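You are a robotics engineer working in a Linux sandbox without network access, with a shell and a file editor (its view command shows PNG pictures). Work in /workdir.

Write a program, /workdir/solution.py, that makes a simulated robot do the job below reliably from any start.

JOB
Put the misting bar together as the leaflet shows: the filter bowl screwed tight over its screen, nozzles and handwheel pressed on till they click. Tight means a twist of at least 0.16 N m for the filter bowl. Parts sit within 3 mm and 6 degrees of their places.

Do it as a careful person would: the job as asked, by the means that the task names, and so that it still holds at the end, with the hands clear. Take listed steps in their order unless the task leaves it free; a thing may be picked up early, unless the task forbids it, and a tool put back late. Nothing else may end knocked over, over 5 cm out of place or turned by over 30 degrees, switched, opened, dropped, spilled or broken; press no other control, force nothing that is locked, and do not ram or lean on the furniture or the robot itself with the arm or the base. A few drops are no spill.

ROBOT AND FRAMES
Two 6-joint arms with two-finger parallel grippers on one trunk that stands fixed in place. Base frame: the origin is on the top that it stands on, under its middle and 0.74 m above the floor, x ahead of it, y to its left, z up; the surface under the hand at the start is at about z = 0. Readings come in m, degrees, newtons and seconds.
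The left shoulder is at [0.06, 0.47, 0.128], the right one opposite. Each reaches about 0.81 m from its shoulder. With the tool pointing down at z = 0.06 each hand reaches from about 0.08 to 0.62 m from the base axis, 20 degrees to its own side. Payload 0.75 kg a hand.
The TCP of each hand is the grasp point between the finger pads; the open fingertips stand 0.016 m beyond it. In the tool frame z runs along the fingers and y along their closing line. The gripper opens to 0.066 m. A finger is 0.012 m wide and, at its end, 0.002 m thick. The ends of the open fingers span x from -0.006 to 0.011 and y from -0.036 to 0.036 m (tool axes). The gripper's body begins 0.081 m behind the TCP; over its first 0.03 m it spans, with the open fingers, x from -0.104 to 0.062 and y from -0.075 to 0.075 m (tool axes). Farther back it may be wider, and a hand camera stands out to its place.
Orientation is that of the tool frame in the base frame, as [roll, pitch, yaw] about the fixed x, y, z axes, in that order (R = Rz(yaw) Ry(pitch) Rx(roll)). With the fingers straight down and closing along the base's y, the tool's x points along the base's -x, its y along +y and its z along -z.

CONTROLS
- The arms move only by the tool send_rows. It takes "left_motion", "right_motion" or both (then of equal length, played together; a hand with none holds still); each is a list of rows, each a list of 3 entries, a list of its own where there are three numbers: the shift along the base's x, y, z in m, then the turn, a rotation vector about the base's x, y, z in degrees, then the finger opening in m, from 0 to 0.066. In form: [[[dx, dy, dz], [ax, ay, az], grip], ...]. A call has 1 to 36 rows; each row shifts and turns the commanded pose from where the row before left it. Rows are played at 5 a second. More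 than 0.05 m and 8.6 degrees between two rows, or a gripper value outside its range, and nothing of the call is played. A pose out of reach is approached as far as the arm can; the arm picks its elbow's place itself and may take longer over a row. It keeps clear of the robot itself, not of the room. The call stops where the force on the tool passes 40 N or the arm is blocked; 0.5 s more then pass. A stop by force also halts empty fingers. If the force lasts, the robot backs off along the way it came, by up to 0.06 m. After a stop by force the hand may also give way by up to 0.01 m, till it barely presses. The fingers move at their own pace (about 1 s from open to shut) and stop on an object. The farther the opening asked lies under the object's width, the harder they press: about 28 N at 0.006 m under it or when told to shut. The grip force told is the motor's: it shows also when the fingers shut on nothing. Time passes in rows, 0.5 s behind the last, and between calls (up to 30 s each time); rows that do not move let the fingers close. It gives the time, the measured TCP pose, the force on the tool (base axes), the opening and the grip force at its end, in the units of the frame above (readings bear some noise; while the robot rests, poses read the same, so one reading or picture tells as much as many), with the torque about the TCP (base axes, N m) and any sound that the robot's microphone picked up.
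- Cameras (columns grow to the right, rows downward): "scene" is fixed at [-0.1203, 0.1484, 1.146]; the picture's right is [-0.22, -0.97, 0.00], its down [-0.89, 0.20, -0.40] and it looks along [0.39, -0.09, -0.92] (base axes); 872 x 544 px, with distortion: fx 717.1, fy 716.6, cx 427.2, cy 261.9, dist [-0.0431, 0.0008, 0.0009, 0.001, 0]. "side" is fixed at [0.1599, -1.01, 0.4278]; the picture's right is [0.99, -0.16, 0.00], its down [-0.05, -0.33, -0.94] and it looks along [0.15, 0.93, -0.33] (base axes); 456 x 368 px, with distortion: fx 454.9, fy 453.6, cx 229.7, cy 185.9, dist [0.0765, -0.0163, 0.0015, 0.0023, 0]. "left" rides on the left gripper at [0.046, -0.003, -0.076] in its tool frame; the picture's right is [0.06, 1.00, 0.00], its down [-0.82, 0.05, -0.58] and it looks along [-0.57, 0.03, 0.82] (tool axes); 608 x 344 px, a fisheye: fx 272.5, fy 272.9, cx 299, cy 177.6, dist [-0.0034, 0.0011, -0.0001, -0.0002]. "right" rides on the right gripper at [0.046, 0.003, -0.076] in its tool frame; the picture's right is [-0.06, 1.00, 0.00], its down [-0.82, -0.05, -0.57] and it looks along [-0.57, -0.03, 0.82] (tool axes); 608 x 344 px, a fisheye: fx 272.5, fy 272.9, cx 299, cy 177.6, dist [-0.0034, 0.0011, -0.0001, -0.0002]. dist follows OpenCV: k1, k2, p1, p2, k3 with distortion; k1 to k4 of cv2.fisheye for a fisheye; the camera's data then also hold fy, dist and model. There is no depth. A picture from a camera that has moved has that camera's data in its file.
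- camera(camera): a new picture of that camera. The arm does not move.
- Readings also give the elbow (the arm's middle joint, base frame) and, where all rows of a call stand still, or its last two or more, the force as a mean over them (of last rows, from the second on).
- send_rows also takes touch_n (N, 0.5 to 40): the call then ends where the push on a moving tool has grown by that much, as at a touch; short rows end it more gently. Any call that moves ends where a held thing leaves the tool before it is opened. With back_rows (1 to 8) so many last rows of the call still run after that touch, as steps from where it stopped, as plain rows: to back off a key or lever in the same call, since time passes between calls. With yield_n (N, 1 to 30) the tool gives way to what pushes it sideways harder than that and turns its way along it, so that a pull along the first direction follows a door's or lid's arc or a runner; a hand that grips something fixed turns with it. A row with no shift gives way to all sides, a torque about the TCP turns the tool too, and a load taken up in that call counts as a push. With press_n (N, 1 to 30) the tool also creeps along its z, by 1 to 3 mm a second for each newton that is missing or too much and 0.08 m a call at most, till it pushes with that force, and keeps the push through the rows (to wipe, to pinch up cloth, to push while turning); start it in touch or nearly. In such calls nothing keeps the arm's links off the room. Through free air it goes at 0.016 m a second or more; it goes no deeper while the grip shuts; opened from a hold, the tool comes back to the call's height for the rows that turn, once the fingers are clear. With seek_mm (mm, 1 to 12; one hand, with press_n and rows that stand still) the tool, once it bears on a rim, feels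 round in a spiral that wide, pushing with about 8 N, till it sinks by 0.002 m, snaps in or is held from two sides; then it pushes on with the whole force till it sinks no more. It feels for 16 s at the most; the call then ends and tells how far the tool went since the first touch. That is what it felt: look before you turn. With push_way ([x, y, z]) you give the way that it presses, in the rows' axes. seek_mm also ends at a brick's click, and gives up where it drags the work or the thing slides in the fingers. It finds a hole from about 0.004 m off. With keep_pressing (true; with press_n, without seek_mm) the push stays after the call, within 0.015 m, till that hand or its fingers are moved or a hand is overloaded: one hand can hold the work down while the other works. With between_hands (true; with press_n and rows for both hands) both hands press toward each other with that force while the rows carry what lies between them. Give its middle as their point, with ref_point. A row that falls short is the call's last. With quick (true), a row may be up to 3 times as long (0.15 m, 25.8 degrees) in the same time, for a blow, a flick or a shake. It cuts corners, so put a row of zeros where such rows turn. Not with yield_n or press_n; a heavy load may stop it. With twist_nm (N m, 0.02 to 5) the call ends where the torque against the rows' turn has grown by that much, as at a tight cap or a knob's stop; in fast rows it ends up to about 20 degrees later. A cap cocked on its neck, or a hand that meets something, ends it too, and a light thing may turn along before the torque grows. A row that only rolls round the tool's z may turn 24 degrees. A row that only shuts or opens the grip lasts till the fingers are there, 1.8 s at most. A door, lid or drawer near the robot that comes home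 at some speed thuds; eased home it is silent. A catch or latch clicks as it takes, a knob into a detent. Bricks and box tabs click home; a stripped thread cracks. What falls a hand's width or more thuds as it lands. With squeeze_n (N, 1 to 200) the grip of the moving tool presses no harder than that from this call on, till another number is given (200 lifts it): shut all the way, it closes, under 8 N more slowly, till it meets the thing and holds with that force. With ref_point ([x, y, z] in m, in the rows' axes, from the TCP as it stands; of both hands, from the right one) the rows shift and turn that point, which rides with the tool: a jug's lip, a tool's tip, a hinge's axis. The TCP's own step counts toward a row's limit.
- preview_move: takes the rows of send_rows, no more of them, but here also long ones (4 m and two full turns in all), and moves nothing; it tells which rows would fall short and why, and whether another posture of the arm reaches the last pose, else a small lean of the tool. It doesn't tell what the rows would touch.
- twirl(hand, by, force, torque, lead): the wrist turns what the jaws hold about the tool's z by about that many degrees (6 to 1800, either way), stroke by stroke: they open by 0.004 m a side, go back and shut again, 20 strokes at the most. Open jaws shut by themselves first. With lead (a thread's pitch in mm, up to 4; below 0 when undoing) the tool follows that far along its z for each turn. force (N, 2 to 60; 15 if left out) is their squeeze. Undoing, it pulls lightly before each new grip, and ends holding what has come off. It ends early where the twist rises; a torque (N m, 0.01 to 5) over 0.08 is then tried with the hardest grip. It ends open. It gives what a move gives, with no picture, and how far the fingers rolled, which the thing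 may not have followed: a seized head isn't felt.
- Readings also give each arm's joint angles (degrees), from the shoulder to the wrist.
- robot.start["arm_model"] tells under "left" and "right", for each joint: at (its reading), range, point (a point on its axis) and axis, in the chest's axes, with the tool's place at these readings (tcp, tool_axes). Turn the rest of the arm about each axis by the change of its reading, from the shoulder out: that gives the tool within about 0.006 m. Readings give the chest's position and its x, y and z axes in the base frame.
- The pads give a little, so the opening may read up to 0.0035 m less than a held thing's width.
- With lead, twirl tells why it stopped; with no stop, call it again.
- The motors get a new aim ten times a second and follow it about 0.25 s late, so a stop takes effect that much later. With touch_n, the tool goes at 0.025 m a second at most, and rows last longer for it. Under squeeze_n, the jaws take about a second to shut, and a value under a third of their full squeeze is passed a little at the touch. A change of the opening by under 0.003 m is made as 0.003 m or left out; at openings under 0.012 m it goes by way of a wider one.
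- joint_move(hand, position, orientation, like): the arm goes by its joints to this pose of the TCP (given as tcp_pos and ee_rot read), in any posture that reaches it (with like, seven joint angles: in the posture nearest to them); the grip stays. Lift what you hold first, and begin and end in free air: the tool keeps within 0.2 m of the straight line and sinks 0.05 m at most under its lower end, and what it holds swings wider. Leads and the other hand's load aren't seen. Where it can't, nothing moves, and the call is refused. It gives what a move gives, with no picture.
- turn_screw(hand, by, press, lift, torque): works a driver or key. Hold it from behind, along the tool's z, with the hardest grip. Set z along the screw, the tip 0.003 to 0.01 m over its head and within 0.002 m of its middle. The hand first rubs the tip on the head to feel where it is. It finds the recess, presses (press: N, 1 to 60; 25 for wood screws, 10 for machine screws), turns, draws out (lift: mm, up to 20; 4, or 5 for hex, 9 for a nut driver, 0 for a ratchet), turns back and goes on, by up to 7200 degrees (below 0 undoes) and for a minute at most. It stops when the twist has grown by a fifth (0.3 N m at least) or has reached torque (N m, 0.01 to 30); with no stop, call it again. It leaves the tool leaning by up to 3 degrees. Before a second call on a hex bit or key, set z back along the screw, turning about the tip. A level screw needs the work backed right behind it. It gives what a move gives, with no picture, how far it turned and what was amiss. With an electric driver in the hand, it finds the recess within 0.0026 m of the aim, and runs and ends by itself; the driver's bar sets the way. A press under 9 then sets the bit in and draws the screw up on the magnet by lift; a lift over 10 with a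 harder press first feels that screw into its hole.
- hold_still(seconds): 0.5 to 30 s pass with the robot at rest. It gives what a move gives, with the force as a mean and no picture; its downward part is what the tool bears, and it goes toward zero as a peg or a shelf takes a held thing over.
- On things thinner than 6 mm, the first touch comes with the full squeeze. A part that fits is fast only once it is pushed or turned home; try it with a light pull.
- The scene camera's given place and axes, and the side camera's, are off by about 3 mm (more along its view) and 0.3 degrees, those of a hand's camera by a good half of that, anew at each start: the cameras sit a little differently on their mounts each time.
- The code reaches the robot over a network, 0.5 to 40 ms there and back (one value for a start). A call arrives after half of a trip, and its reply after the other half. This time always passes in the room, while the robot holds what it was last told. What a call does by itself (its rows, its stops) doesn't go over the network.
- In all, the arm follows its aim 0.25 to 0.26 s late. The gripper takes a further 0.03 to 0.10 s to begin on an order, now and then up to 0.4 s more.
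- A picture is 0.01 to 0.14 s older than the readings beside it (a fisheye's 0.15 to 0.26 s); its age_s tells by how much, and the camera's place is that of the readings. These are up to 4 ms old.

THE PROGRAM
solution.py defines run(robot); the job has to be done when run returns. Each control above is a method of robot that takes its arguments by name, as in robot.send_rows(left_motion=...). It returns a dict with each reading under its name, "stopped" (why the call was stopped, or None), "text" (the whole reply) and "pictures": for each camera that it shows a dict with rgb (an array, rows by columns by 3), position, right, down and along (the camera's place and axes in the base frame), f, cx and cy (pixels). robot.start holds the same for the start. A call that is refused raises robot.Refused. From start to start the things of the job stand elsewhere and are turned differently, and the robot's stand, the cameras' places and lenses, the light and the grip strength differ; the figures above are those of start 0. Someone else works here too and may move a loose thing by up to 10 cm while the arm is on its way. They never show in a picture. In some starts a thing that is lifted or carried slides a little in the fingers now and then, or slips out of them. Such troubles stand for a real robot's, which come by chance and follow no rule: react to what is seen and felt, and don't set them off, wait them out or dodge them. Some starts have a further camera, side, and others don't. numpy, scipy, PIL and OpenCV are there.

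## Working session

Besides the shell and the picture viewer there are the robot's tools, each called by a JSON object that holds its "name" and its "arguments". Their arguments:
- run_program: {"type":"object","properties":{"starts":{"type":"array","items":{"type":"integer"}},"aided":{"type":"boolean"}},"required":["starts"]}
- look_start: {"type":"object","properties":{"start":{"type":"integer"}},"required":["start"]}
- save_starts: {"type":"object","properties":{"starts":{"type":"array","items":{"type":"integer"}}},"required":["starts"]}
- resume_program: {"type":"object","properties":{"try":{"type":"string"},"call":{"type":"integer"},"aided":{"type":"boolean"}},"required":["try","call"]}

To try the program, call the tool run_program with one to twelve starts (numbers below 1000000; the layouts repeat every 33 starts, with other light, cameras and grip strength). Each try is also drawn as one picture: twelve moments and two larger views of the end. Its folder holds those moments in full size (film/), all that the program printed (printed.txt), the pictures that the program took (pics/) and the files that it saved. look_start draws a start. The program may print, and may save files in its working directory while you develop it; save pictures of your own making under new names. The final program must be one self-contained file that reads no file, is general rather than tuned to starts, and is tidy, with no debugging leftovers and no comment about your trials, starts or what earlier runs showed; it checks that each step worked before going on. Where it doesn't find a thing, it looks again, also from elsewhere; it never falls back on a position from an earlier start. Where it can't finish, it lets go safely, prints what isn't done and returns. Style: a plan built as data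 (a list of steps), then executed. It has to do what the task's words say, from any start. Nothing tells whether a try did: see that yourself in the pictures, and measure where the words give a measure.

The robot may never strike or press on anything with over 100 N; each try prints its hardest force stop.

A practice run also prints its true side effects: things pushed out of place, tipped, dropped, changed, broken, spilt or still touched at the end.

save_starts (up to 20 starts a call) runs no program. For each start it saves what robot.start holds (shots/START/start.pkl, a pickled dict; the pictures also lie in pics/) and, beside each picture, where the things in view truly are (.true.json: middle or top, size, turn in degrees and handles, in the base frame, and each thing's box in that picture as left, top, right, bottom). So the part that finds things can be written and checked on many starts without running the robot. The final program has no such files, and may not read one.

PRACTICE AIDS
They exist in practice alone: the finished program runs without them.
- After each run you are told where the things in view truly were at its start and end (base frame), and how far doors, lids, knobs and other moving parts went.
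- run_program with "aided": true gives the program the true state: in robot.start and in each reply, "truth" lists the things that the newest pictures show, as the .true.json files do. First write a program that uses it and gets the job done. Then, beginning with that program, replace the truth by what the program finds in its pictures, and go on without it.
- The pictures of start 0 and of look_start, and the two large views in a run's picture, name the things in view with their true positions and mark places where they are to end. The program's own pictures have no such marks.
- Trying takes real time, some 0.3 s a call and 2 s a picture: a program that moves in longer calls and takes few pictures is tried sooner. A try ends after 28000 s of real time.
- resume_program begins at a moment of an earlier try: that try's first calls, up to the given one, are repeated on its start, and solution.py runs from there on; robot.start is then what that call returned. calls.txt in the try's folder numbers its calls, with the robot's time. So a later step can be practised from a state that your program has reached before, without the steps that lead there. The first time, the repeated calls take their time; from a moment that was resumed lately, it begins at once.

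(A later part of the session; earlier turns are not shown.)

```bash
cd /workdir/dev && cat look.py grasp.py
```

```text
from bench import *

ROBOT_POST = [Lathe(plain(BLACK, (0, 0), (64, 0), (64, 30), (34, 60), (34, 800), (0, 800)))]
ARM_FOOT = plain(BLACK, (0, 0), (108, 0), (108, 16), (70, 16), (70, 165), (0, 165))
SURE = {RISER: 0.55, WHEEL: 0.45, SCREEN: 0.45, BOWL: 0.45, NOZZLE: 0.35}


def picture(bench, name):
    """A new picture, with the robot left out; a hand camera's own fingers stay in."""
    view = prepare(View(bench.robot.camera(camera=name)["pictures"][name]), bench.greys[name])
    view.name = name
    if name in HANDS:
        view.read = bench.gauge.chains[name].inverse(view.given @ inv(bench.gauge.mounts[name]))[0][0]
    solids, balls = list(ROBOT_POST), []
    for arm in bench.arms:
        foot = pose(p=arm.chain.shoulder * [1, 1, 0])
        solids += [Lathe(ARM_FOOT, foot), block([-175, -58, 0], [0, 58, 78], BLACK, frame=foot)]
        if arm.name != name and not (arm.held and name in HANDS):
            balls.append(arm_balls(arm.chain, arm.q, bench.load(arm))[0])
    hide(view, solids, inv(bench.gauge.camera(view)), np.vstack(balls + [np.zeros((0, 4))]))
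    return view


def hand_picture(bench, arm, mount=False):
    """A hand camera's picture without its fingers, which may first serve to find how the camera is mounted."""
    view = picture(bench, arm.name)
    if mount:
        bench.gauge.sight(view, fingers(arm.opening), lambda x: inv(bench.gauge.mount(arm.name, x)),
                          doubt_about([0, 0, 0], 0.15, 0.4 * MM), 0.4, up=-UP)
    hide_fingers(view, fingers(arm.opening, inv(bench.gauge.mount(arm.name))))
    return view


def look_at(bench, arms, point, distance, mount=False, **how):
    """A picture of a point by the first of these arms that can get one."""
    for arm in arms:
        T = bench.viewpoint(arm, point, distance, **how)
        if T is not None:
            bench.reach(arm, T)
            return hand_picture(bench, arm, mount)
    return None


def finder(bench, view):
    return Finder(view, bench.gauge.camera(view), bench.floor)


def sight_pipe(bench, view):
    """Learn from the pipe's edges in a picture, if they are about where they are expected."""
    gauge = bench.gauge
    eye = apply(inv(gauge.pipe()), gauge.camera(view)[:3, 3])
    T0 = inv(gauge.camera(view)) @ gauge.pipe()  #dbg
    fit = gauge.sight(view, bench.pipe_solids(), lambda x: inv(gauge.camera(view, x)) @ gauge.pipe(x),
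                      doubt_about(eye, 0.08, 0.3 * MM), 0.45)
    say('    pipe', view.name, fit.score, fit.count, mm(gap(T0, fit.T)), keep('pipe', view, bench))  #dbg
    return fit


def check_pipe(bench, view):
    """Follow the pipe from close by, allowing for it to have shifted a little."""
    for angle, shift in ((0.15, 0.5 * MM), (2, 6 * MM)):
        bench.gauge.loosen_pipe(angle, shift)
        fit = sight_pipe(bench, view)
        if fit.score >= 0.45 or fit.count < 30:
            return
    raise Trouble("the pipe is not where it was")


def find_pipe(bench, view):
    """Find the pipe anywhere in a picture."""
    colours = [BRASS, BLACK] + sorted({part.kind.colours[0] for part in bench.fitted.values()} & {RED, ORANGE})
    sort = Sort("misting pipe", bench.pipe_solids(), colours, [STEM, 0, 40], 300, headings([STEM, 0], 45))
    for _, _, T in finder(bench, view).find([sort], 1, 0.5):
        bench.gauge.loosen_pipe(2, 0.01, about_upright(T))
        return sight_pipe(bench, view).score >= 0.45
    return False


def about_upright(T):
    return shifted(about_z(np.arctan2(T[1, 0], T[0, 0])), T[:3, 3] * [1, 1, 0])


def find_leaflet(bench, view):
    for _, _, T in finder(bench, view).find([LEAFLET], 1, 0.6):
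        bench.leaflet = T


def missing(bench, kind):
    """How many parts of a kind must lie about."""
    return STOCK[kind] - sum(part.kind is kind for part in [*bench.fitted.values(), *(arm.held for arm in bench.arms)] if part)


def hide_known(bench, view):
    back = inv(bench.gauge.camera(view))
    hide(view, bench.pipe_solids()[1:], back @ bench.gauge.pipe())
    if bench.leaflet is not None:
        hide(view, LEAFLET.solids, back @ bench.leaflet)


def take_stock(bench, view, near=None):
    """Bring the list of loose parts up to date from a picture, all over or near a point."""
    look = finder(bench, view)
    for kinds in ([WHEEL], [SCREEN, BOWL], [RISER], [NOZZLE]):
        kinds = [kind for kind in kinds if missing(bench, kind)]
        if not kinds:
            continue
        found = [Part(kind, T, score) for score, kind, T in look.find(kinds, sum(map(STOCK.get, kinds)), 0.3, near)
                 if score > SURE[kind] and (not cup_round(kind, T) or bench.floor(T[None, :3, 3])[0] or not bench.boards)]
        for kind in kinds:
            old = [part for part in bench.loose if part.kind is kind]
            for part in old:
                part.score *= 0.6 if look.shows(part.middle, near) else 1
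            parts = sorted(old + [part for part in found if part.kind is kind], key=lambda part: -part.score)
            parts = [part for i, part in enumerate(parts)
                     if all(np.linalg.norm(part.middle - other.middle) > 1.6 * kind.radius for other in parts[:i])]
            bench.loose = [part for part in bench.loose if part not in old] + parts[:missing(bench, kind)]
    say('  stock', view.name, keep('stock', view, bench, *[(p.kind, p.T) for p in bench.loose]))  #dbg
    for p in bench.loose: say('     ', where(p)) if look.shows(p.middle, near) else 0  #dbg


def overview(bench):
    """The scene camera's picture, with the arms out of the way and the leaflet and the pipe found."""
    if bench.leaflet is None:
        find_leaflet(bench, picture(bench, "scene"))
    for arm in bench.arms:
        bench.park(arm)
    view = picture(bench, "scene")
    find_leaflet(bench, view)
    if bench.gauge.pipe_guess is not None:
        bench.gauge.loosen_pipe(0.15, 0.5 * MM)
    if (bench.gauge.pipe_guess is None or sight_pipe(bench, view).score < 0.45) and not find_pipe(bench, view):
        if not any(find_pipe(bench, other) for other in sweep(bench, view)):
            raise Trouble("the pipe is not to be seen")
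    return view


def survey(bench):
    """Take stock of the whole table."""
    view = overview(bench)
    hide_known(bench, view)
    look = finder(bench, view)
    bench.boards = [T for _, _, T in look.find([BOARD], 2, 0.55)] or bench.boards
    bench.cloth = look.cloth()
    take_stock(bench, view)
    return view


def sweep(bench, scene):
    """Hand cameras' pictures from all over the table, first of the places that the scene camera sees worst."""
    chart = Chart(scene, bench.gauge.camera(scene), [0.08, -0.53], [0.65, 0.6], 0.01)
    points = np.array([(x, y, 0.01) for x in (0.17, 0.35, 0.53) for y in (-0.44, -0.22, 0, 0.22, 0.44)])
    hidden = [(~chart.known & (np.linalg.norm(chart.X - point, axis=2) < 0.13)).sum() for point in points]
    for point in points[np.argsort(hidden)[::-1]]:
        view = look_at(bench, [arm for arm in bench.nearest_arms(point) if not arm.held], point, 0.2)
        if view is not None:
            view.point = point
            yield view


def search(bench, kind):
    """Look for a loose part, from elsewhere too if the scene camera does not show one."""
    others = sweep(bench, survey(bench))
    while not any(part.kind is kind for part in bench.loose):
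        view = next(others, None)
        if view is None:
            raise Trouble("no loose %s is to be seen" % kind.name)
        hide_known(bench, view)
        take_stock(bench, view, view.point)


def look_closely(bench, arm, part):
    """Look down on a loose part and its neighbours; the part of its kind that is now nearest to where it was."""
    point = part.middle
    view = look_at(bench, [arm, arm.other], point, 0.085 + 0.6 * part.kind.length, lean=35 * (part.kind is not NOZZLE))
    if view is None:
        return part
    hide_known(bench, view)
    look = finder(bench, view)
    for i, T in enumerate(bench.boards):
        if np.linalg.norm(T[:3, 3] - point) < 0.2:
            score, T = look.follow(BOARD, T, look.doubt(BOARD, T, 0.0015, 2))
            bench.boards[i] = T if score > 0.6 else bench.boards[i]
    bench.loose.remove(part)
    known = list(bench.loose)
    take_stock(bench, view, point)
    nearby = [new for new in bench.loose if new.kind is part.kind and new not in known]
    if not nearby:
        raise Trouble("the %s is not where it was" % part.kind.name)
    return min(nearby, key=lambda new: np.linalg.norm(new.middle - point))


def calibrate(bench, name):
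    """Learn an arm's zero errors from views of the pipe."""
    arm, side = bench.arms[HANDS.index(name)], 1 if name == "left" else -1
    before, good = (bench.gauge.x.copy(), bench.gauge.cov.copy()), 0
    toward = np.sign(apply(inv(bench.gauge.pipe()), arm.chain.shoulder)[0])
    for x, distance, twist, lean, cant in ((90, 0.17, 0, 0, 0), (110, 0.12, 60, 15, 0), (0, 0.13, 20, 45, 0),
                                           (60, 0.12, -50, 10, 15), (130, 0.1, 30, 0, -15)):
        point = apply(bench.gauge.pipe(), [toward * x * MM, 0, 0.06]) + bench.rng.normal(0, 0.005, 3)
        view = look_at(bench, [arm], point, distance, True, twist=side * twist, lean=lean, cant=side * cant)
        good += view is not None and sight_pipe(bench, view).score > 0.6
    say('  offsets', name, np.degrees(bench.gauge.offsets(name)), good)  #dbg
    if good < 3:
        bench.gauge.x, bench.gauge.cov = before
        raise Trouble("the %s camera does not show the pipe plainly" % name)


def sight_held(bench, arm, view):
    """Fit the held part's pose in the hand to a picture; how far its foot was off. It may have slid between the pads."""
    part, mount = arm.held, bench.gauge.mount(arm.name)
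    back, fits = inv(part.T), []
    for angles, shifts in (([0.5, 2.5, 1], [1, 0.3, 1]), ([1, 12, 2], [4, 0.4, 6])):
        cov = doubt_about(apply(back, PAD), angles, np.array(shifts) * MM, back[:3, :3])
        fits.append(locate(view, part.kind.solids, inv(mount) @ part.T, cov, up=(arm.tool @ part.T)[2, :3],
                           others=fingers(arm.opening, back)))
    fit = fits[int(fits[1].score > fits[0].score + 0.1)]
    say('    held', [(round(float(f.score), 2), f.count, (gap(pose(p=part.T[:3, 3]), mount @ f.T @ back @ pose(p=part.T[:3, 3])) * np.repeat([57.3, 1000], 3)).round(1).tolist()) for f in fits], keep('held', view, bench, (part.kind, arm.tool @ mount @ fit.T)))  #dbg
    if fit.score > 0.3:
        part.T = mount @ fit.T
    hide(view, part.kind.solids, inv(mount) @ part.T)
    change = back @ part.T
    return np.linalg.norm(change[:3, 3]) + 0.04 * np.linalg.norm(change[:2, 2])


def sight_seat(bench, view, seat, high):
    """How well a picture shows the seat's part there, up to so much too high, and the part's pose from its seat."""
    pipe, kept = bench.gauge.pipe(), [part for other, part in bench.fitted.items() if other is not seat]
    cov = doubt_about([0, 0, 0], [1, 1, 0.01], np.array([0.5 * MM, 0.5 * MM, high / 2]))
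    solids = PIPE + [solid for part in kept if part.kind is not SCREEN for solid in part.kind.solids_at(part.T)]
    others = [Moved(solid, inv(seat.T)) for solid in solids]
    score, T = finder(bench, view).follow(seat.kind, pipe @ seat.T @ at(z=high / MM / 4), cov, others)
    say('    seat', seat.name, score, mm(gap(pipe @ seat.T, T)), keep('seat', view, bench, (seat.kind, T)))  #dbg
    return score, inv(pipe @ seat.T) @ T
from look import *

SPINS = np.array([about_z(a) for a in np.radians(np.arange(0, 360, 10))])
SLANTS = sorted({side * slant for slant in (0, 15, 30, 45, 60, 75, 90, 110, 130, 150) for side in (-1, 1)} | {180}, key=abs)
DETOUR = 3.0
Grasp = namedtuple("Grasp", "cost arm grip G opening")


def hold(grip, slant, aside=3):
    """The tool's pose in a part's frame; slant is the angle (degrees) of the fingers from the part's axis."""
    a = np.radians(slant)
    R = np.array([[-np.cos(a), 0, np.sin(a)], [0, 1, 0], [-np.sin(a), 0, -np.cos(a)]])
    return pose(R, (UP * grip.height - R @ [aside, 0, grip.depth]) * MM)


def backed(T, distance):
    return T @ pose(p=[0, 0, -distance])


def stand_off(kind, G):
    """How far the tool has to draw back from the pose G on a part to be clear of it and see it."""
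    return 0.045 + max((np.array([0, kind.length]) - G[2, 3]) * -G[2, 2]) + 0.5 * kind.radius * abs(G[2, 0])


def let_go_width(grip):
    return min(Arm.WIDEST, (grip.width + 10) * MM)


def rate_poses(bench, arm, ways, balls, obstacles):
    """A cost for each tool pose, given the poses on its way in (ways[0] are the poses themselves); infinite where the
    arm cannot go. Room, level jaws and easy joints count for a pose."""
    ways = np.array(ways)
    Q, slack = arm.chain.inverse(ways)
    Q, slack = Q.reshape(len(ways), -1, 6), slack.reshape(len(ways), -1).min(0)
    cost = np.full(len(slack), np.inf)
    k = np.flatnonzero((slack > 0.04) & (np.abs(Q[..., 3]).max(0) < 2.75) & (np.ptp(Q, axis=0).max(1) < 0.7))
    if len(k):
        cost[k] = -clearance(carried(ways[0, k], balls), bench.floors, 0.5 * MM) / MM + 0.5
        k, cost[k[cost[k] > 3]] = k[cost[k] <= 3], np.inf
    if len(k):
        room = bench.room(arm, Q[:, k].reshape(-1, 6), balls, obstacles).reshape(len(ways), -1).min(0)
        soft = np.maximum(clearance(carried(ways[0, k], balls), bench.cloth), -0.01)
        strain = 0.15 * Q[0, k, 3] ** 2 + 0.04 * Q[0, k, 5] ** 2 + 0.4 * np.exp(-slack[k] / 0.15)
        risk = 2.5 * np.exp(-np.maximum(room, 0) / 0.005) + np.exp(-soft / 0.01) + 8 * ways[0, k, 2, 1] ** 2
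        cost[k] += np.where(room > 0, risk + strain, np.inf)
    return cost


def rate_seating(bench, arm, seat, grip, G):
    """The cost of bringing a part, held at G, to its seat for each of the spins."""
    T = bench.gauge.pipe() @ seat.T @ SPINS @ G
    ways = [T, shifted(T, UP * seat.entry), shifted(T, UP * seat.hover), backed(T, 0.025), backed(T, 0.05)]
    cost = rate_poses(bench, arm, ways, hand_balls(let_go_width(grip)), bench.obstacles(arm, seat, parked=True))
    return cost + 0.8 * (1 + G[2, 2]) + 0.3 * (G[2, 0] < -0.1)


def best_grasp(bench, part, seat):
    """The grasp of a loose part that is best for taking it and then seating it, if need be after a regrasp."""
    best, kind = Grasp(np.inf, None, None, None, None), part.kind
    for arm in bench.nearest_arms(part.middle):
        obstacles = bench.obstacles(arm, part, parked=True)
        for grip, slant in [(g, s) for g in kind.grips for s in SLANTS if g.slants[0] <= abs(s) <= g.slants[1]]:
            G = hold(grip, slant)
            onward = min(rate_seating(bench, arm, seat, grip, G).min(), DETOUR + 0.2 * abs(G[2, 2]))
            for play, short, penalty in ((18, 0, 0), (9, 0, 0.5), (14, 2.5, 0.8), (7, 2.5, 1.4)):
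                if onward + penalty < best.cost:
                    T, opening = part.T @ SPINS @ backed(G, short * MM), min((grip.width + play) * MM, Arm.WIDEST)
                    ways = [T, shifted(T, UP * 0.03)] + [backed(T, k * stand_off(kind, G)) for k in (0.3, 0.6, 1)]
                    cost = rate_poses(bench, arm, ways, hand_balls(opening), obstacles) + onward + penalty
                    cost += bench.rng.random() * 0.8 * bench.mishaps_near(part.middle)
                    if cost.min() < best.cost:
                        best = Grasp(cost.min(), arm, grip, inv(part.T) @ T[cost.argmin()], opening)
    if best.arm is None:
        raise Trouble("the %s cannot be reached" % kind.name)
    return best


def best_rest(bench, arm, owner):
    """The pose in which to set the held part down so that the owner can easily take it: in the open, standing or
    with its top toward the owner."""
    part, things = arm.held, bench.things() + bench.floors[1:] + stand(owner.chain)
    spots = np.array([(x, y, 0.0) for x in np.arange(0.02, 0.56, 0.02) for y in np.arange(-0.4, 0.41, 0.02)])
    room = clearance(np.c_[spots + UP * 0.02, np.zeros(len(spots))][:, None], things + bench.cloth, 0.1)
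    far = [np.linalg.norm(spots - a.chain.shoulder * [1, 1, 0], axis=1) for a in (owner, arm)]
    worth = room - 0.3 * np.abs(far[0] - 0.42) - 0.6 * np.maximum(far[1] - 0.48, 0) + 0.01 * bench.rng.random(len(spots))
    poses, extra = [], []
    for i in np.argsort(-worth)[:24:2]:
        toward = unit((owner.chain.shoulder - spots[i]) * [1, 1, 0])
        for T in part.kind.rests:
            if T[2, 2] > 0.9 and part.kind is not RISER or abs(T[2, 2]) < 0.1 and T[:3, 2] @ toward > 0.3:
                spins = SPINS if T[2, 2] > 0.9 else SPINS[::3]
                poses += list(shifted(T, spots[i]) @ spins)
                extra += [1.5 * (1 - T[2, 2] - T[:3, 2] @ toward) - T[2, 2] - 30 * worth[i]] * len(spins)
    T = np.array(poses) @ inv(part.T)
    ways = [T, shifted(T, UP * 0.04), backed(T, 0.05)]
    cost = rate_poses(bench, arm, ways, hand_balls(let_go_width(part.grip)), bench.obstacles(arm, parked=True)) + extra
    if not np.isfinite(cost.min()):
        raise Trouble("there is no place to set the %s down" % part.kind.name)
    return poses[cost.argmin()]


def best_meeting(bench, giver):
    """Where the giver best holds out its part, top first, and the other arm's grasp of it there."""
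    part, taker, options = giver.held, giver.other, []
    grip, toward = part.kind.grips[0], np.sign(taker.chain.shoulder[1])
    for x, z, rise in [(x, z, rise) for x in (0.24, 0.32) for z in (0.26, 0.32) for rise in (0, 20)]:
        P = pose(turn([-toward * np.radians(90 - rise), 0, 0]), [x, 0, z])
        costs = []
        for arm, G in ((giver, inv(part.T)), (taker, hold(grip, 0))):
            T = P @ SPINS @ G
            costs.append(rate_poses(bench, arm, [T, backed(T, 0.06)], hand_balls(Arm.WIDEST), bench.things()))
        spins = [SPINS[cost.argmin()] for cost in costs]
        options.append((P @ spins[0], Grasp(sum(cost.min() for cost in costs), taker, grip,
                                            inv(spins[0]) @ spins[1] @ hold(grip, 0), Arm.WIDEST)))
    P, grasp = min(options, key=lambda option: option[1].cost)
    if not np.isfinite(grasp.cost):
        raise Trouble("the hands cannot meet")
    return P, grasp
```

```bash
cd /workdir/dev && cat job.py; cat log.py wrap.py show.py
```

```text
from grasp import *

SQUEEZE = {SCREEN: 15, BOWL: 20}
TIGHT = 0.28


class Seat:
    """Where a part belongs, in the pipe's frame (mm). The part meets it so much higher (entry), is sighted from higher
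    still (hover) and is pushed down with up to so many newtons."""

    def __init__(self, name, kind, x, z, entry, hover, force, clicks=False):
        self.name, self.kind, self.T, self.force, self.clicks = name, kind, at(x, 0, z), force, clicks
        self.entry, self.hover = entry * MM, hover * MM


WHEEL_SEAT = Seat("the handwheel", WHEEL, STEM, 66.5, 13, 38, 34, clicks=True)
SCREEN_SEAT = Seat("the filter screen", SCREEN, HEAD, 56.5, 11, 33, 9)
THREAD = Seat("the filter bowl", BOWL, HEAD, 65, 10, 67, 4)
BOWL_SEAT = Seat("the tight filter bowl", BOWL, HEAD, 56.5, 12, 75, 0)
RISER_SEATS = [Seat("riser %d" % (i + 1), RISER, x, 47, 23, 42, 27) for i, x in enumerate(SOCKETS)]
NOZZLE_SEATS = [Seat("nozzle %d" % (i + 1), NOZZLE, x, 127, 10.5, 30, 34, clicks=True) for i, x in enumerate(SOCKETS)]


def seat_point(bench, seat):
    return apply(bench.gauge.pipe() @ seat.T, seat.kind.middle)


def fits(opening, grip):
    return abs(opening / MM - grip.width + 1) < 4


def check_grip(arm):
    if not fits(arm.opening, arm.held.grip):
        raise Trouble("the %s has slipped" % arm.held.kind.name)


def take(bench, part, grasp, doubt):
    """Sight a part from just before it, go in and close the fingers on it."""
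    arm, kind = grasp.arm, part.kind
    bench.reach(arm, backed(part.T @ grasp.G, stand_off(kind, grasp.G)))
    for again in (False, True):
        view = hand_picture(bench, arm)
        look, before = finder(bench, view), part.middle
        score, part.T = look.follow(kind, part.T, doubt(look))
        say('    pre', where(part), score, (part.middle - before) * 1000, keep('pre', view, bench, (kind, part.T)))  #dbg
        if score < 0.35:
            raise Trouble("the %s is not where it was" % kind.name)
        if again or np.linalg.norm(part.middle - before) < 5 * MM:
            break
        arm.slide(backed(part.T @ grasp.G, stand_off(kind, grasp.G)))
    T = part.T @ grasp.G
    arm.fingers_to(grasp.opening)
    arm.slide(backed(T, 0.008 + kind.radius * abs(grasp.G[2, 0]) / 2), step=0.009)
    arm.settle(PAD, T[:3, 2], 1.5 * MM)
    arm.slide(T, step=0.005)
    st(arm, 'at grasp')  #dbg
    seen = inv(arm.tool) @ part.T
    arm.fingers_to(0, squeeze_n=SQUEEZE.get(kind, 200))
    st(arm, 'shut')  #dbg
    if not fits(arm.opening, grasp.grip):
        arm.fingers_to(grasp.opening)
        arm.slide(backed(T, stand_off(kind, grasp.G)))
        raise Trouble("the fingers did not close on the %s as they should" % kind.name)
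    arm.held = between_pads(Part(kind, seen), grasp.grip)


def between_pads(part, grip):
    """The pads have set the part's axis midway between them and parallel to them."""
    middle, axis = apply(part.T, UP * grip.height * MM), part.T[:3, 2]
    R = turn(np.cross(axis, unit(axis * [1, 0, 1]))) @ part.T[:3, :3]
    part.T, part.grip = pose(R, middle * [1, 0, 1] - R[:, 2] * grip.height * MM), grip
    return part


def pick(bench, seat):
    """Find a loose part for the seat and lift it."""
    if not any(part.kind is seat.kind for part in bench.loose):
        search(bench, seat.kind)
    part = min((part for part in bench.loose if part.kind is seat.kind),
               key=lambda part: bench.mishaps_near(part.middle) - part.score)
    try:
        part = look_closely(bench, bench.nearest_arms(part.middle)[0], part)
        grasp = best_grasp(bench, part, seat)
        say('  grasp', where(part), grasp.arm.name, grasp.cost, 'slant %.0f' % np.degrees(np.arctan2(-grasp.G[2, 0], -grasp.G[2, 2])), grasp.opening * 1000)  #dbg
        take(bench, part, grasp, lambda look: look.doubt(part.kind, part.T, 0.002, 4))
    except Trouble:
        bench.mishaps.append(part.middle)
        raise
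    bench.loose.remove(part)
    if cup_round(part.kind, part.T):
        bench.cups.append(rod(13, 0, 16, part.T))
    arm = grasp.arm
    arm.slide(shifted(arm.target, UP * 0.025), step=0.006)
    check_grip(arm)
    return arm


def let_go(bench, arm):
    """Open the fingers and draw back from the part, which stays where it is."""
    part = arm.held
    arm.fingers_to(let_go_width(part.grip))
    arm.held, T = None, arm.target
    for distance in np.array([1, 0.7, 0.4]) * stand_off(part.kind, inv(part.T)):
        if arm.chain.inverse(backed(T, distance))[1][0] > 0:
            arm.slide(backed(T, distance), step=0.009)
            break
    bench.spread(arm)


def set_down(bench, arm, owner):
    """Put the held part where the owner can take it."""
    part, rest = arm.held, best_rest(bench, arm, owner)
    say('  set down', where(Part(part.kind, rest)))  #dbg
    bench.reach(arm, shifted(rest, UP * 0.035) @ inv(part.T))
    sight_held(bench, arm, hand_picture(bench, arm))
    arm.slide(shifted(rest, UP * 0.006) @ inv(part.T))
    arm.settle(apply(part.T, part.kind.middle), near=1.5 * MM)
    arm.slide(shifted(rest, -UP * MM) @ inv(part.T), step=0.003)
    bench.loose.append(Part(part.kind, rest))
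    let_go(bench, arm)


def hand_over(bench, giver):
    """Pass a part that is held by its foot to the other hand."""
    part, (P, grasp) = giver.held, best_meeting(bench, giver)
    bench.reach(giver, P @ inv(part.T))
    sight_held(bench, giver, hand_picture(bench, giver))
    take(bench, Part(part.kind, giver.tool @ part.T), grasp, lambda look: doubt_about(part.kind.middle, [3, 3, 0.01], 0.003))
    let_go(bench, giver)
    bench.park(giver)
    check_grip(grasp.arm)


def fetch(bench, seat):
    """Get a part into a hand in such a way that it can be seated: that arm, and the part's pose on the seat."""
    for _ in range(5):
        arm = next((arm for arm in bench.arms if arm.held), None) or pick(bench, seat)
        G = inv(arm.held.T)
        cost = rate_seating(bench, arm, seat, arm.held.grip, G) + bench.rng.random(len(SPINS)) * 0.3 * bench.tries
        say('  seating', arm.name, cost.min())  #dbg
        if cost.min() < DETOUR + 1 + 0.3 * bench.tries and arm.held.score > 0:
            return arm, seat.T @ SPINS[cost.argmin()]
        if arm.held.grip is not seat.kind.grips[0]:
            hand_over(bench, arm)
        else:
            set_down(bench, arm, bench.nearest_arms(seat_point(bench, seat))[0])
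    raise Trouble("no grasp lets %s be seated" % seat.name)


def line_up(bench, arm, seat, place):
    """Sight the part and the pipe from above the seat, and stop just over it. Gives the tool's pose when seated."""
    part = arm.held

    def seated():
        return bench.gauge.pipe() @ place @ inv(part.T)

    for _ in range(4):
        before, view = seated(), hand_picture(bench, arm)
        check_grip(arm)
        sight_held(bench, arm, view)
        check_pipe(bench, view)
        change = gap(before, seated())
        if np.linalg.norm(change[3:]) < 3 * MM and np.linalg.norm(change[:3]) < np.radians(4):
            break
        arm.slide(shifted(seated(), UP * seat.hover))
    arm.slide(shifted(seated(), UP * (seat.entry + 4 * MM)), step=0.006)
    arm.settle(part.T[:3, 3])
    st(arm, 'lined up')  #dbg
    return seated()


def bear_down(arm, seat, T, point):
    """Push straight down toward the tool's pose T, ever harder, following the part as it sinks. Gives how high that
    point of the tool ended, whether the part clicked, and whether it bore the full push."""
    def height():
        return (apply(arm.tool, point) - apply(T, point))[2]

    clicks, push, aim, borne = arm.clicks, 0, seat.entry - 2.5 * MM, False
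    try:
        while push < 45 and aim > -9 * MM:
            before = height()
            aim = min(aim, before - 3 * MM)
            arm.slide(shifted(T, UP * aim), step=0.004, push=-UP * push)
            force = arm.reply[arm.name + "_ft_force"][2]
            say('      push', push, 'h', height() * 1000, 'side', (apply(arm.tool, point) - apply(T, point))[:2] * 1000, np.array(arm.reply[arm.name + '_ft_force']), 'open', arm.opening * 1000)  #dbg
            stuck = before - height() < 0.8 * MM
            borne = stuck and force > seat.force
            on_rim = stuck and force > 15 and height() > seat.entry - 1.5 * MM
            if borne or on_rim or seat.clicks and arm.clicks > clicks:
                break
            if stuck or before - height() < 3 * MM and force > 5:
                push += np.clip(seat.force + 2 - force, 2 * stuck, 7)
    except Trouble:
        borne = arm.held is None or arm.opening > 3 * MM
    arm.slide(shifted(T, UP * height()), step=0.02)
    return height(), arm.clicks > clicks, borne


def insert(bench, seat, arm, place):
    """Bring the held part onto its seat, push it down and let go."""
    part = arm.held
    bench.reach(arm, shifted(bench.gauge.pipe() @ place @ inv(part.T), UP * seat.hover))
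    for _ in range(3):
        T = line_up(bench, arm, seat, place)
        bench.begun.add(seat)
        height, clicked, borne = bear_down(arm, seat, T, part.T[:3, 3])
        if clicked or height < seat.entry - 3 * MM:
            bench.fitted[seat] = Part(seat.kind, seat.T)
            if clicked if seat.clicks else borne and height < 2 * MM:
                bench.home.add(seat)
            return let_go(bench, arm)
        arm.slide(shifted(T, UP * seat.hover), step=0.006)
    part.score = 0
    raise Trouble("%s does not go onto its seat" % seat.name)


def press(bench, seat, high):
    """Press a part that stands so much too high home, with the fingertips on its top."""
    kind, tip = seat.kind, np.array([3, 0, 16.3]) * MM
    opening, options = 0.019 * (kind is SCREEN), []
    for arm in bench.arms:
        for slant in (0, -15, -30):
            T = bench.gauge.pipe() @ seat.T @ SPINS @ hold(Grip(kind.length / MM, 0, (), 16.3), slant)
            cost = rate_poses(bench, arm, [T, shifted(T, UP * 0.06)], hand_balls(opening), bench.obstacles(arm, seat, True))
            far = np.linalg.norm(T[0, :3, 3] - arm.chain.shoulder)
            options.append((cost.min() - slant / 15 + 2 * far, arm, inv(bench.gauge.pipe()) @ T[cost.argmin()]))
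    cost, arm, place = min(options, key=lambda option: option[0])
    if not np.isfinite(cost):
        raise Trouble("%s cannot be reached" % seat.name)
    bench.reach(arm, shifted(bench.gauge.pipe() @ place, UP * 0.06))
    check_pipe(bench, hand_picture(bench, arm))
    T = bench.gauge.pipe() @ place
    arm.fingers_to(opening, squeeze_n=10)
    arm.slide(shifted(T, UP * (max(high, 0) + 7 * MM)))
    arm.settle(tip)
    if any(bear_down(arm, seat, T, tip)[1:]):
        bench.home.add(seat)
    arm.slide(shifted(T, UP * 0.06))
    bench.spread(arm)


def views_of(bench, point, distance):
    """Hand cameras' pictures of a point: from where a hand is if it is near, then aslant from several sides."""
    arms = [arm for arm in bench.nearest_arms(point) if not arm.held]
    for arm in arms:
        if np.linalg.norm(apply(inv(arm.tool), point) - UP * 0.09) < 0.06:
            yield hand_picture(bench, arm)
    for twist in (0, 45, -45):
        view = look_at(bench, arms, point, distance, twist=twist, lean=35)
        if view is not None:
            yield view


def height_on_seat(bench, view, seat):
    """How far a picture shows the seat's part to stand too high, or None if it does not show it there."""
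    score, offset = sight_seat(bench, view, seat, seat.entry / 2)
    straight = offset[2, 2] > np.cos(np.radians(5)) and np.linalg.norm(offset[:2, 3]) < 3 * MM
    return offset[2, 3] if score > 0.45 and straight else None


def inspect(bench, seat, enough=3 * MM):
    """How far the seat's part stands too high, or None if none is there; one view is enough if it shows it that low."""
    heights = []
    for view in views_of(bench, seat_point(bench, seat), 0.06 + 0.5 * seat.kind.length):
        check_pipe(bench, view)
        heights += [high for high in [height_on_seat(bench, view, seat)] if high is not None]
        if len(heights) > 1 or heights and heights[0] < enough:
            break
    return heights[-1] if heights else None


def fit(bench, seat):
    """Put a part on its seat and home, going on from wherever an earlier attempt got to."""
    high = inspect(bench, seat) if seat in bench.begun and not any(arm.held for arm in bench.arms) else None
    if high is None:
        bench.forget(seat)
        insert(bench, seat, *fetch(bench, seat))
        high = inspect(bench, seat, 3 * MM if seat in bench.home else 1)
    if high is not None:
        bench.fitted[seat] = Part(seat.kind, seat.T)
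        if seat is not THREAD and (seat not in bench.home or high > 3 * MM):
            press(bench, seat, high)
            high = inspect(bench, seat)
    if high is None:
        bench.forget(seat)
        raise Trouble("%s is not on its seat" % seat.name)
    if seat is not THREAD and (seat not in bench.home or high > 3 * MM):
        raise Trouble("%s does not go home" % seat.name)


def twist(arm):
    """The torque that the tool meets against a turn about its z."""
    return -arm.tool[:3, 2] @ arm.reply[arm.name + "_ft_torque"]


def regrip(arm, T, roll, squeeze):
    """Open the fingers round the bowl, turn the wrist back to this angle and close them again. Gives the twist that
    is read while the wrist turns freely."""
    arm.fingers_to(0.055)
    arm.regain_aim()
    arm.slide(T @ about_z(gap(T, arm.target)[2]), rest=0)
    arm.roll(roll - 6 - np.degrees(arm.goal[5]) * arm.chain.sense, rest=0)
    arm.roll(6, 3)
    free = twist(arm)
    arm.settle(np.zeros(3), near=1.3 * MM)
    arm.fingers_to(0, squeeze_n=squeeze)
    st(arm, 'regrip %.2f' % free)  #dbg
    if not fits(arm.opening, BOWL.grips[0]):
        raise Trouble("the fingers did not close on the filter bowl as they should")
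    return free


def run_down(arm, T):
    """One light stroke; whether the bowl came to a stop in it."""
    regrip(arm, T, -135, 12)
    arm.slide(arm.target, push=-UP * 3, rest=0)
    try:
        arm.roll(270, twist_nm=0.1)
    except Trouble as stop:  #dbg
        say('     stop', stop, twist(arm), np.degrees(arm.q[5]))  #dbg
        return True  #dbg
    except Trouble:
        return True
    say('     stroke', twist(arm))  #dbg
    return False


def turn_tight(arm, T):
    """One slow stroke with the hardest grip; whether it made the bowl tight."""
    free, twists = regrip(arm, T, -45, 200), [0]
    arm.slide(arm.target, push=-UP * 6, rest=0)
    while len(twists) < 25 and np.mean(twists[-2:]) < TIGHT:
        arm.roll(4, 2)
        twists.append(twist(arm) - free)
    say('     turn', np.array(twists))  #dbg
    return np.mean(twists[-2:]) >= TIGHT


def tighten(bench):
    """Screw the bowl down till it stops, then turn it on till it is tight, and see that it is down on its seat."""
    bench.forget(BOWL_SEAT)
    if bench.tries and inspect(bench, BOWL_SEAT, 1) is None:
        fit(bench, THREAD)
    bench.fitted[THREAD] = Part(BOWL, THREAD.T)
    arm, G = bench.nearest_arms(seat_point(bench, THREAD))[0], hold(BOWL.grips[0], 0, aside=0)
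    places = THREAD.T @ SPINS @ G
    place = places[np.abs(arm.chain.inverse(bench.gauge.pipe() @ places)[0][:, 5]).argmin()]
    bench.reach(arm, backed(bench.gauge.pipe() @ place, stand_off(BOWL, G)))
    check_pipe(bench, hand_picture(bench, arm))
    T = bench.gauge.pipe() @ place
    arm.slide(T, step=0.009)
    sunk = (shifted(T, -UP * min(2 * stroke, 8) * MM) for stroke in range(12))
    tight = any(run_down(arm, low) and turn_tight(arm, low) for low in sunk)
    arm.held = Part(BOWL, inv(G))
    arm.slide(arm.target, rest=0)
    let_go(bench, arm)
    if not tight:
        raise Trouble("the filter bowl does not get tight")
    bench.fitted[BOWL_SEAT] = Part(BOWL, BOWL_SEAT.T)
    del bench.fitted[THREAD]
    high = inspect(bench, BOWL_SEAT, 2.5 * MM)
    if high is None or high > 3 * MM:
        raise Trouble("the filter bowl is not down on its seat")


def check_all(bench):
    """See from afar that the parts are still in their places, and attend to any that is in doubt."""
    view = overview(bench)
    for seat in [WHEEL_SEAT, BOWL_SEAT] + NOZZLE_SEATS:
        high = height_on_seat(bench, view, seat)
        if high is None or high > 3 * MM:
            if seat is not BOWL_SEAT:
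                fit(bench, seat)
            elif inspect(bench, seat) is None:
                raise Trouble("the filter bowl is no longer on its seat")


def clear_hands(bench):
    """Set down whatever is held and draw both arms back."""
    for arm in bench.arms:
        if arm.held:
            set_down(bench, arm, arm)
        bench.park(arm)


def recover(bench):
    """Free the fingers, see what they still hold and look over the table again."""
    for arm in bench.arms:
        if arm.held and arm.opening < 2.5 * MM:
            arm.held = None
        elif arm.held and not fits(arm.opening, arm.held.grip):
            arm.held.grip, arm.held.score = arm.held.kind.grips[0]._replace(width=arm.opening / MM + 1), 0
        if not arm.held and arm.grip < arm.opening - MM:
            arm.fingers_to(arm.opening + 0.012)
    survey(bench)


Step = namedtuple("Step", "title action arguments", defaults=[()])
PLAN = [Step("look over the table", survey),
        *[Step("learn the %s arm's errors" % name, calibrate, (name,)) for name in HANDS],
        Step("find the parts", survey),
        Step("press the handwheel on", fit, (WHEEL_SEAT,)),
        Step("put the screen into the filter head", fit, (SCREEN_SEAT,)),
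        Step("put the bowl over the screen", fit, (THREAD,)),
        Step("screw the bowl tight", tighten),
        *[Step("push %s into its socket" % seat.name, fit, (seat,)) for seat in RISER_SEATS],
        *[Step("press %s on" % seat.name, fit, (seat,)) for seat in NOZZLE_SEATS],
        Step("check the finished bar", check_all),
        Step("draw the hands back", clear_hands)]


def carry_out(bench, step, attempts=8):
    """Try a step till it has worked; otherwise give the last trouble."""
    for bench.tries in range(attempts):
        say('STEP', step.title, bench.tries, '(real %d s)' % (time.time() - T0))  #dbg
        try:
            if bench.tries:
                recover(bench)
            step.action(bench, *step.arguments)
            return None
        except Trouble as trouble:
            say('TROUBLE', trouble)  #dbg
            print('%d s %s: %s' % (NOW[0], step.title, trouble))  #dbg
            reason = str(trouble)
    return reason


def run(robot):
    bench = Bench(robot)
    for i, step in enumerate(PLAN):
        reason = carry_out(bench, step)
        if reason:
            carry_out(bench, Step("let go", clear_hands), 3)
            print("Stopped: %s. Not done: %s." % (reason, "; ".join(left.title for left in PLAN[i:])))
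            return
    print("The misting bar is put together.")
from core import *
import pickle, traceback, time, os
np.set_printoptions(linewidth=200,suppress=True,precision=2)
OUT=None; TRACE=[]; LOG=[]; T0=time.time(); NOW=[0]; TRUTH=[[]]
def say(*a):
    global OUT
    if OUT is None: OUT=open('out.txt','w')
    print('%4d'%NOW[0],*[round(float(x),2) if isinstance(x,(float,np.floating)) else x for x in a],file=OUT,flush=True)
def said(arm):
    r=arm.reply; NOW[0]=r['time_s']
    for l in r['text'].split('\n'):
        if l.startswith('heard'): say('   ',l)
def mm(v): return v*np.repeat([57.3,1000],3)
def st(arm,tag=''):
    r=arm.reply; n=arm.name
    say('   ',tag,'miss',arm.miss([0,0,.012])*1000,'F',np.array(r.get(n+'_mean force',r[n+'_ft_force'])),'open %.1f'%(arm.opening*1000),r[n+'_grasp_force'])
def keep(tag,view,b,*things):
    LOG.append(dict(tag=tag,t=NOW[0],name=view.name,pic=dict(rgb=cv2.imencode('.png',view.rgb)[1],f=view.f[0],fy=view.f[1],cx=view.c[0],cy=view.c[1],dist=view.dist[:5],model='fisheye' if view.fisheye else '',right=view.given[:3,0],down=view.given[:3,1],along=view.given[:3,2],position=view.given[:3,3]),
        cam=b.gauge.camera(view),mount=b.gauge.mount(view.name) if view.name!='scene' else None,pipe=None if b.gauge.pipe_guess is None else b.gauge.pipe(),opening={a.name:a.opening for a in b.arms},free=cv2.imencode('.png',view.free.astype('uint8'))[1],grey=b.greys[view.name],
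        boards=list(b.boards),things=[(k.name,T.copy()) for k,T in things]))
    return '#%d'%(len(LOG)-1)
def dump(): pickle.dump(LOG,open('log.pkl','wb'))
def where(part): return '%s %s tilt %.0f head %.0f sc %.2f'%(part.kind.name[-6:],(part.middle*1000).round(1),np.degrees(np.arccos(np.clip(part.T[2,2],-1,1))),np.degrees(np.arctan2(part.T[1,2],part.T[0,2])),part.score)
_run=run
def run(robot):
    try: _run(robot)
    except Exception: say(traceback.format_exc()); print(traceback.format_exc()[-600:])
    say('END real %d s'%(time.time()-T0)); dump()
from job import *
import sys,glob
K={k.name:k for k in KINDS}
def unlog(d):
    p=dict(d['pic']); p['rgb']=cv2.imdecode(p['rgb'],1); v=prepare(View(p),d['grey']); v.name=d['name']; v.free=cv2.imdecode(d['free'],0).astype('float32'); return v
def logof(r): return pickle.load(open(sorted(glob.glob('/workdir/runs/%s*'%r))[0]+'/log.pkl','rb'))
def draw(d,s=1.3,things=None,crop=None):
    v=unlog(d); im=(255*(v.rgb[:,:,::-1]/255.)**.75); im[v.free==0]=im[v.free==0]*.6+np.array([60,0,60])*.4
    im=cv2.resize(im.astype('uint8'),None,fx=s,fy=s,interpolation=cv2.INTER_CUBIC); B=inv(d['cam']); things=d['things'] if things is None else things
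    L=[(K[n].solids,T,(0,255,0)) for n,T in things]+[(BOARD.solids,T,(255,255,0)) for T in d['boards']]+([(PIPE,d['pipe'],(0,255,255))] if d['pipe'] is not None else [])
    for S,T,c in L:
        try: e=Outline(v,S,B@T,pitch=4)
        except Exception: continue
        for u,w in (v.project(apply(B@T,e.P))+.5)*s-.5: cv2.circle(im,(int(round(u)),int(round(w))),1 if s>2 else 0,c,-1)
    if crop:
        u,w=(v.project(apply(B@things[0][1],K[things[0][0]].middle))*s).astype(int); im=np.pad(im,((900,900),(900,900),(0,0)))[w+900-crop:w+900+crop,u+900-crop:u+900+crop].copy()
    return im
def sheet(ims,n,name='/workdir/dev/a.png'):
    h,w=max(i.shape[0] for i in ims),max(i.shape[1] for i in ims); ims=[np.pad(i,((0,h-i.shape[0]),(0,w-i.shape[1]),(0,0))) for i in ims]
    while len(ims)%n: ims.append(ims[0]*0)
    cv2.imwrite(name,np.vstack([np.hstack(ims[k:k+n]) for k in range(0,len(ims),n)]))
if __name__=='__main__':
    L=logof(sys.argv[1]); crop=int(sys.argv[3]) if len(sys.argv)>3 else None; ims=[]
    for i in map(int,sys.argv[2].split(',')):
        im=draw(L[i],2.5 if crop else 1.28 if L[i]['name']!='scene' else .89,crop=crop); cv2.putText(im,'%d %s'%(i,L[i]['tag']),(4,18),0,.6,(0,255,255),2); ims.append(im)
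    sheet(ims,min(len(ims),1560//(2*crop) if crop else 2))
```

```bash
cd /workdir/runs && ls; grep -n -E "STEP|TROUBLE|heard|grasp|seating|set down" 020_start3/out.txt | cut -c1-170 | tail -90
```

```text
003_start0
004_start0
004_start14
004_start2
004_start4
004_start7
004_start9
005_start0
006_start0
006_start2
006_start40
007_start0
007_start2
007_start40
008_start0
008_start2
008_start40
009_start2
010_start2
011_start2
012_start0
013_start0
014_start0
015_start0
016_start0
017_start0
018_start0
019_start0
020_start19
020_start27
020_start3
29:  65 STEP find the parts 0 (real 65 s)
43:  70 STEP press the handwheel on 0 (real 75 s)
46:  81   grasp dwheel [186.7 238.2  12.8] tilt 0 head -61 sc 0.93 left 0.26 slant 0 57.0
48:  97     at grasp miss [-0.25 -0.01  0.13] F [ 0.44 -0.18  0.55] open 57.0 0.1
50: 100   seating left 0.2
62: 121     heard: snap
66: 127 STEP put the screen into the filter head 0 (real 132 s)
70: 132   grasp screen [357.4 271.9  36.4] tilt 0 head 119 sc 0.82 left 0.12 slant 0 43.0
72: 144     at grasp miss [ 0.22 -0.59  0.11] F [-0.01 -0.41  0.77] open 43.0 0.0
74: 148   seating left 0.06
89: 176 STEP put the bowl over the screen 0 (real 182 s)
92: 180   grasp r bowl [362.3 366.8  39.8] tilt 0 head 147 sc 0.83 left 0.39 slant 0 59.0
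94: 189     at grasp miss [ 0.23  0.01 -0.67] F [-0.1   0.18  0.99] open 58.9 0.1
96: 192   seating left 0.33
107: 220 STEP screw the bowl tight 0 (real 231 s)
121: 344 STEP push riser 1 into its socket 0 (real 368 s)
127: 354   grasp riser [ 381.2 -390.4   52.5] tilt 0 head 167 sc 0.88 right 0.49 slant -0 29.6
129: 367     at grasp miss [0.35 1.5  0.41] F [0.29 0.07 1.17] open 30.0 0.2
131: 370   seating right 0.3
148: 415 STEP push riser 2 into its socket 0 (real 439 s)
153: 424   grasp riser [ 380.5 -338.9   52.5] tilt 0 head 178 sc 0.86 right 0.47 slant -0 29.6
155: 437     at grasp miss [ 0.16 -0.02 -0.31] F [0.27 0.25 0.91] open 30.0 0.0
157: 440   seating right 0.34
173: 473 STEP push riser 3 into its socket 0 (real 504 s)
177: 479   grasp riser [ 380.1 -287.5   52.2] tilt 0 head -178 sc 0.84 right 0.46 slant -0 29.6
179: 491     at grasp miss [0.52 0.61 0.27] F [-0.05  0.2   0.9 ] open 29.8 0.1
181: 494   seating right 0.3
198: 527 STEP push riser 4 into its socket 0 (real 567 s)
201: 532   grasp riser [ 379.7 -236.2   53.1] tilt 0 head -142 sc 0.72 right 0.38 slant -0 29.6
203: 545     at grasp miss [-0.81  0.95 -0.28] F [0.41 0.11 0.72] open 30.0 0.1
205: 548   seating right 0.33
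221: 578 STEP press nozzle 1 on 0 (real 629 s)
224: 584   grasp nozzle [ 474.7 -447.8    9.9] tilt 91 head -165 sc 0.70 right 1.55 slant -60 38.0
226: 597     at grasp miss [-1.21 -0.19 -0.05] F [-2.03  0.26  0.33] open 37.8 0.1
228: 600   seating right 1.22
229: 602 TROUBLE stopped in row 4 (right hand): the held thing left the tool; the commanded pose is now the measured one
230: 602 STEP press nozzle 1 on 1 (real 649 s)
239: 618   grasp nozzle [ 562.2 -261.6   10.1] tilt 90 head 158 sc 0.90 right 5.05 slant -60 34.0
241: 635     at grasp miss [-0.29  2.17  2.89] F [-6.23 -2.06  5.86] open 34.0 0.4
243: 638   seating right 1.46
244: 640 TROUBLE stopped in row 5 (right hand): the held thing left the tool; the commanded pose is now the measured one
245: 640 STEP press nozzle 1 on 2 (real 682 s)
254: 659   grasp nozzle [ 572.3 -255.4   10.4] tilt 89 head 157 sc 0.90 right 5.12 slant -45 34.0
256: 680     at grasp miss [-0.03  2.35  3.02] F [-6.16 -1.69  6.49] open 33.4 0.0
258: 683   seating right 1.12
266: 706     heard: snap
270: 713 STEP press nozzle 2 on 0 (real 771 s)
273: 721   grasp nozzle [ 159.9 -300.4    9.5] tilt 91 head 98 sc 0.84 right 1.68 slant -60 38.0
275: 736     at grasp miss [0.14 0.52 0.02] F [0.21 0.71 0.89] open 37.6 0.1
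277: 739   seating right 1.2
281: 750 TROUBLE the pipe is not where it was
282: 750 STEP press nozzle 2 on 1 (real 806 s)
287: 757   seating right 1.23
295: 774     heard: snap
299: 780 STEP press nozzle 3 on 0 (real 857 s)
302: 786   grasp nozzle [ 510.6 -438.5   10. ] tilt 92 head -152 sc 0.73 right 2.55 slant -90 38.0
304: 795     at grasp miss [ 0.3  -0.52 -0.31] F [0.47 0.15 0.81] open 37.8 0.0
306: 798   seating right 1.72
328: 854 TROUBLE nozzle 3 is not on its seat
329: 854 STEP press nozzle 3 on 1 (real 948 s)
341: 885   grasp nozzle [ 302.9 -429.5   11.4] tilt 78 head 120 sc 0.71 right 4.09 slant -30 34.0
343: 900     at grasp miss [0.43 0.87 0.65] F [-0.21  0.95  0.86] open 33.8 0.1
345: 903   seating right 0.84
366: 964 TROUBLE the pipe is not where it was
367: 964 STEP press nozzle 3 on 2 (real 1140 s)
379: 997   grasp nozzle [170.7 -63.3  16. ] tilt 83 head -19 sc 0.68 right 3.94 slant -90 38.0
381:1009     at grasp miss [-0.08  0.55  0.26] F [-0.07  0.77  0.94] open 37.6 0.0
383:1012   seating right 1.85
392:1044 TROUBLE the pipe is not where it was
393:1044 STEP press nozzle 3 on 3 (real 1229 s)
396:1053   seating right 2.55
400:1063 TROUBLE the pipe is not where it was
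401:1063 STEP press nozzle 3 on 4 (real 1253 s)
404:1071   seating right 1.97
408:1085 TROUBLE the pipe is not where it was
409:1085 STEP press nozzle 3 on 5 (real 1279 s)
412:1100   seating right 13.19
413:1100   set down nozzle [ 360.  -100.     9.9] tilt 90 head -120 sc 1.00
417:1122   grasp nozzle [359.5 -91.3  10. ] tilt 90 head -127 sc 0.81 right 1.35 slant -60 38.0
419:1133     at grasp miss [ 0.05 -0.39 -0.53] F [-1.41 -1.37  0.44] open 37.8 0.1
421:1137   seating right 1.22
425:1147 TROUBLE the pipe is not where it was
426:1147 STEP press nozzle 3 on 6 (real 1332 s)
429:1154   seating right 1.21
433:1162 TROUBLE the pipe is not where it was
434:1162 STEP press nozzle 3 on 7 (real 1351 s)
437:1169   seating right 1.37
441:1177 TROUBLE the pipe is not where it was
442:1177 STEP let go 0 (real 1371 s)
443:1177   set down nozzle [ 360.  -100.     9.9] tilt 90 head -120 sc 1.00
```

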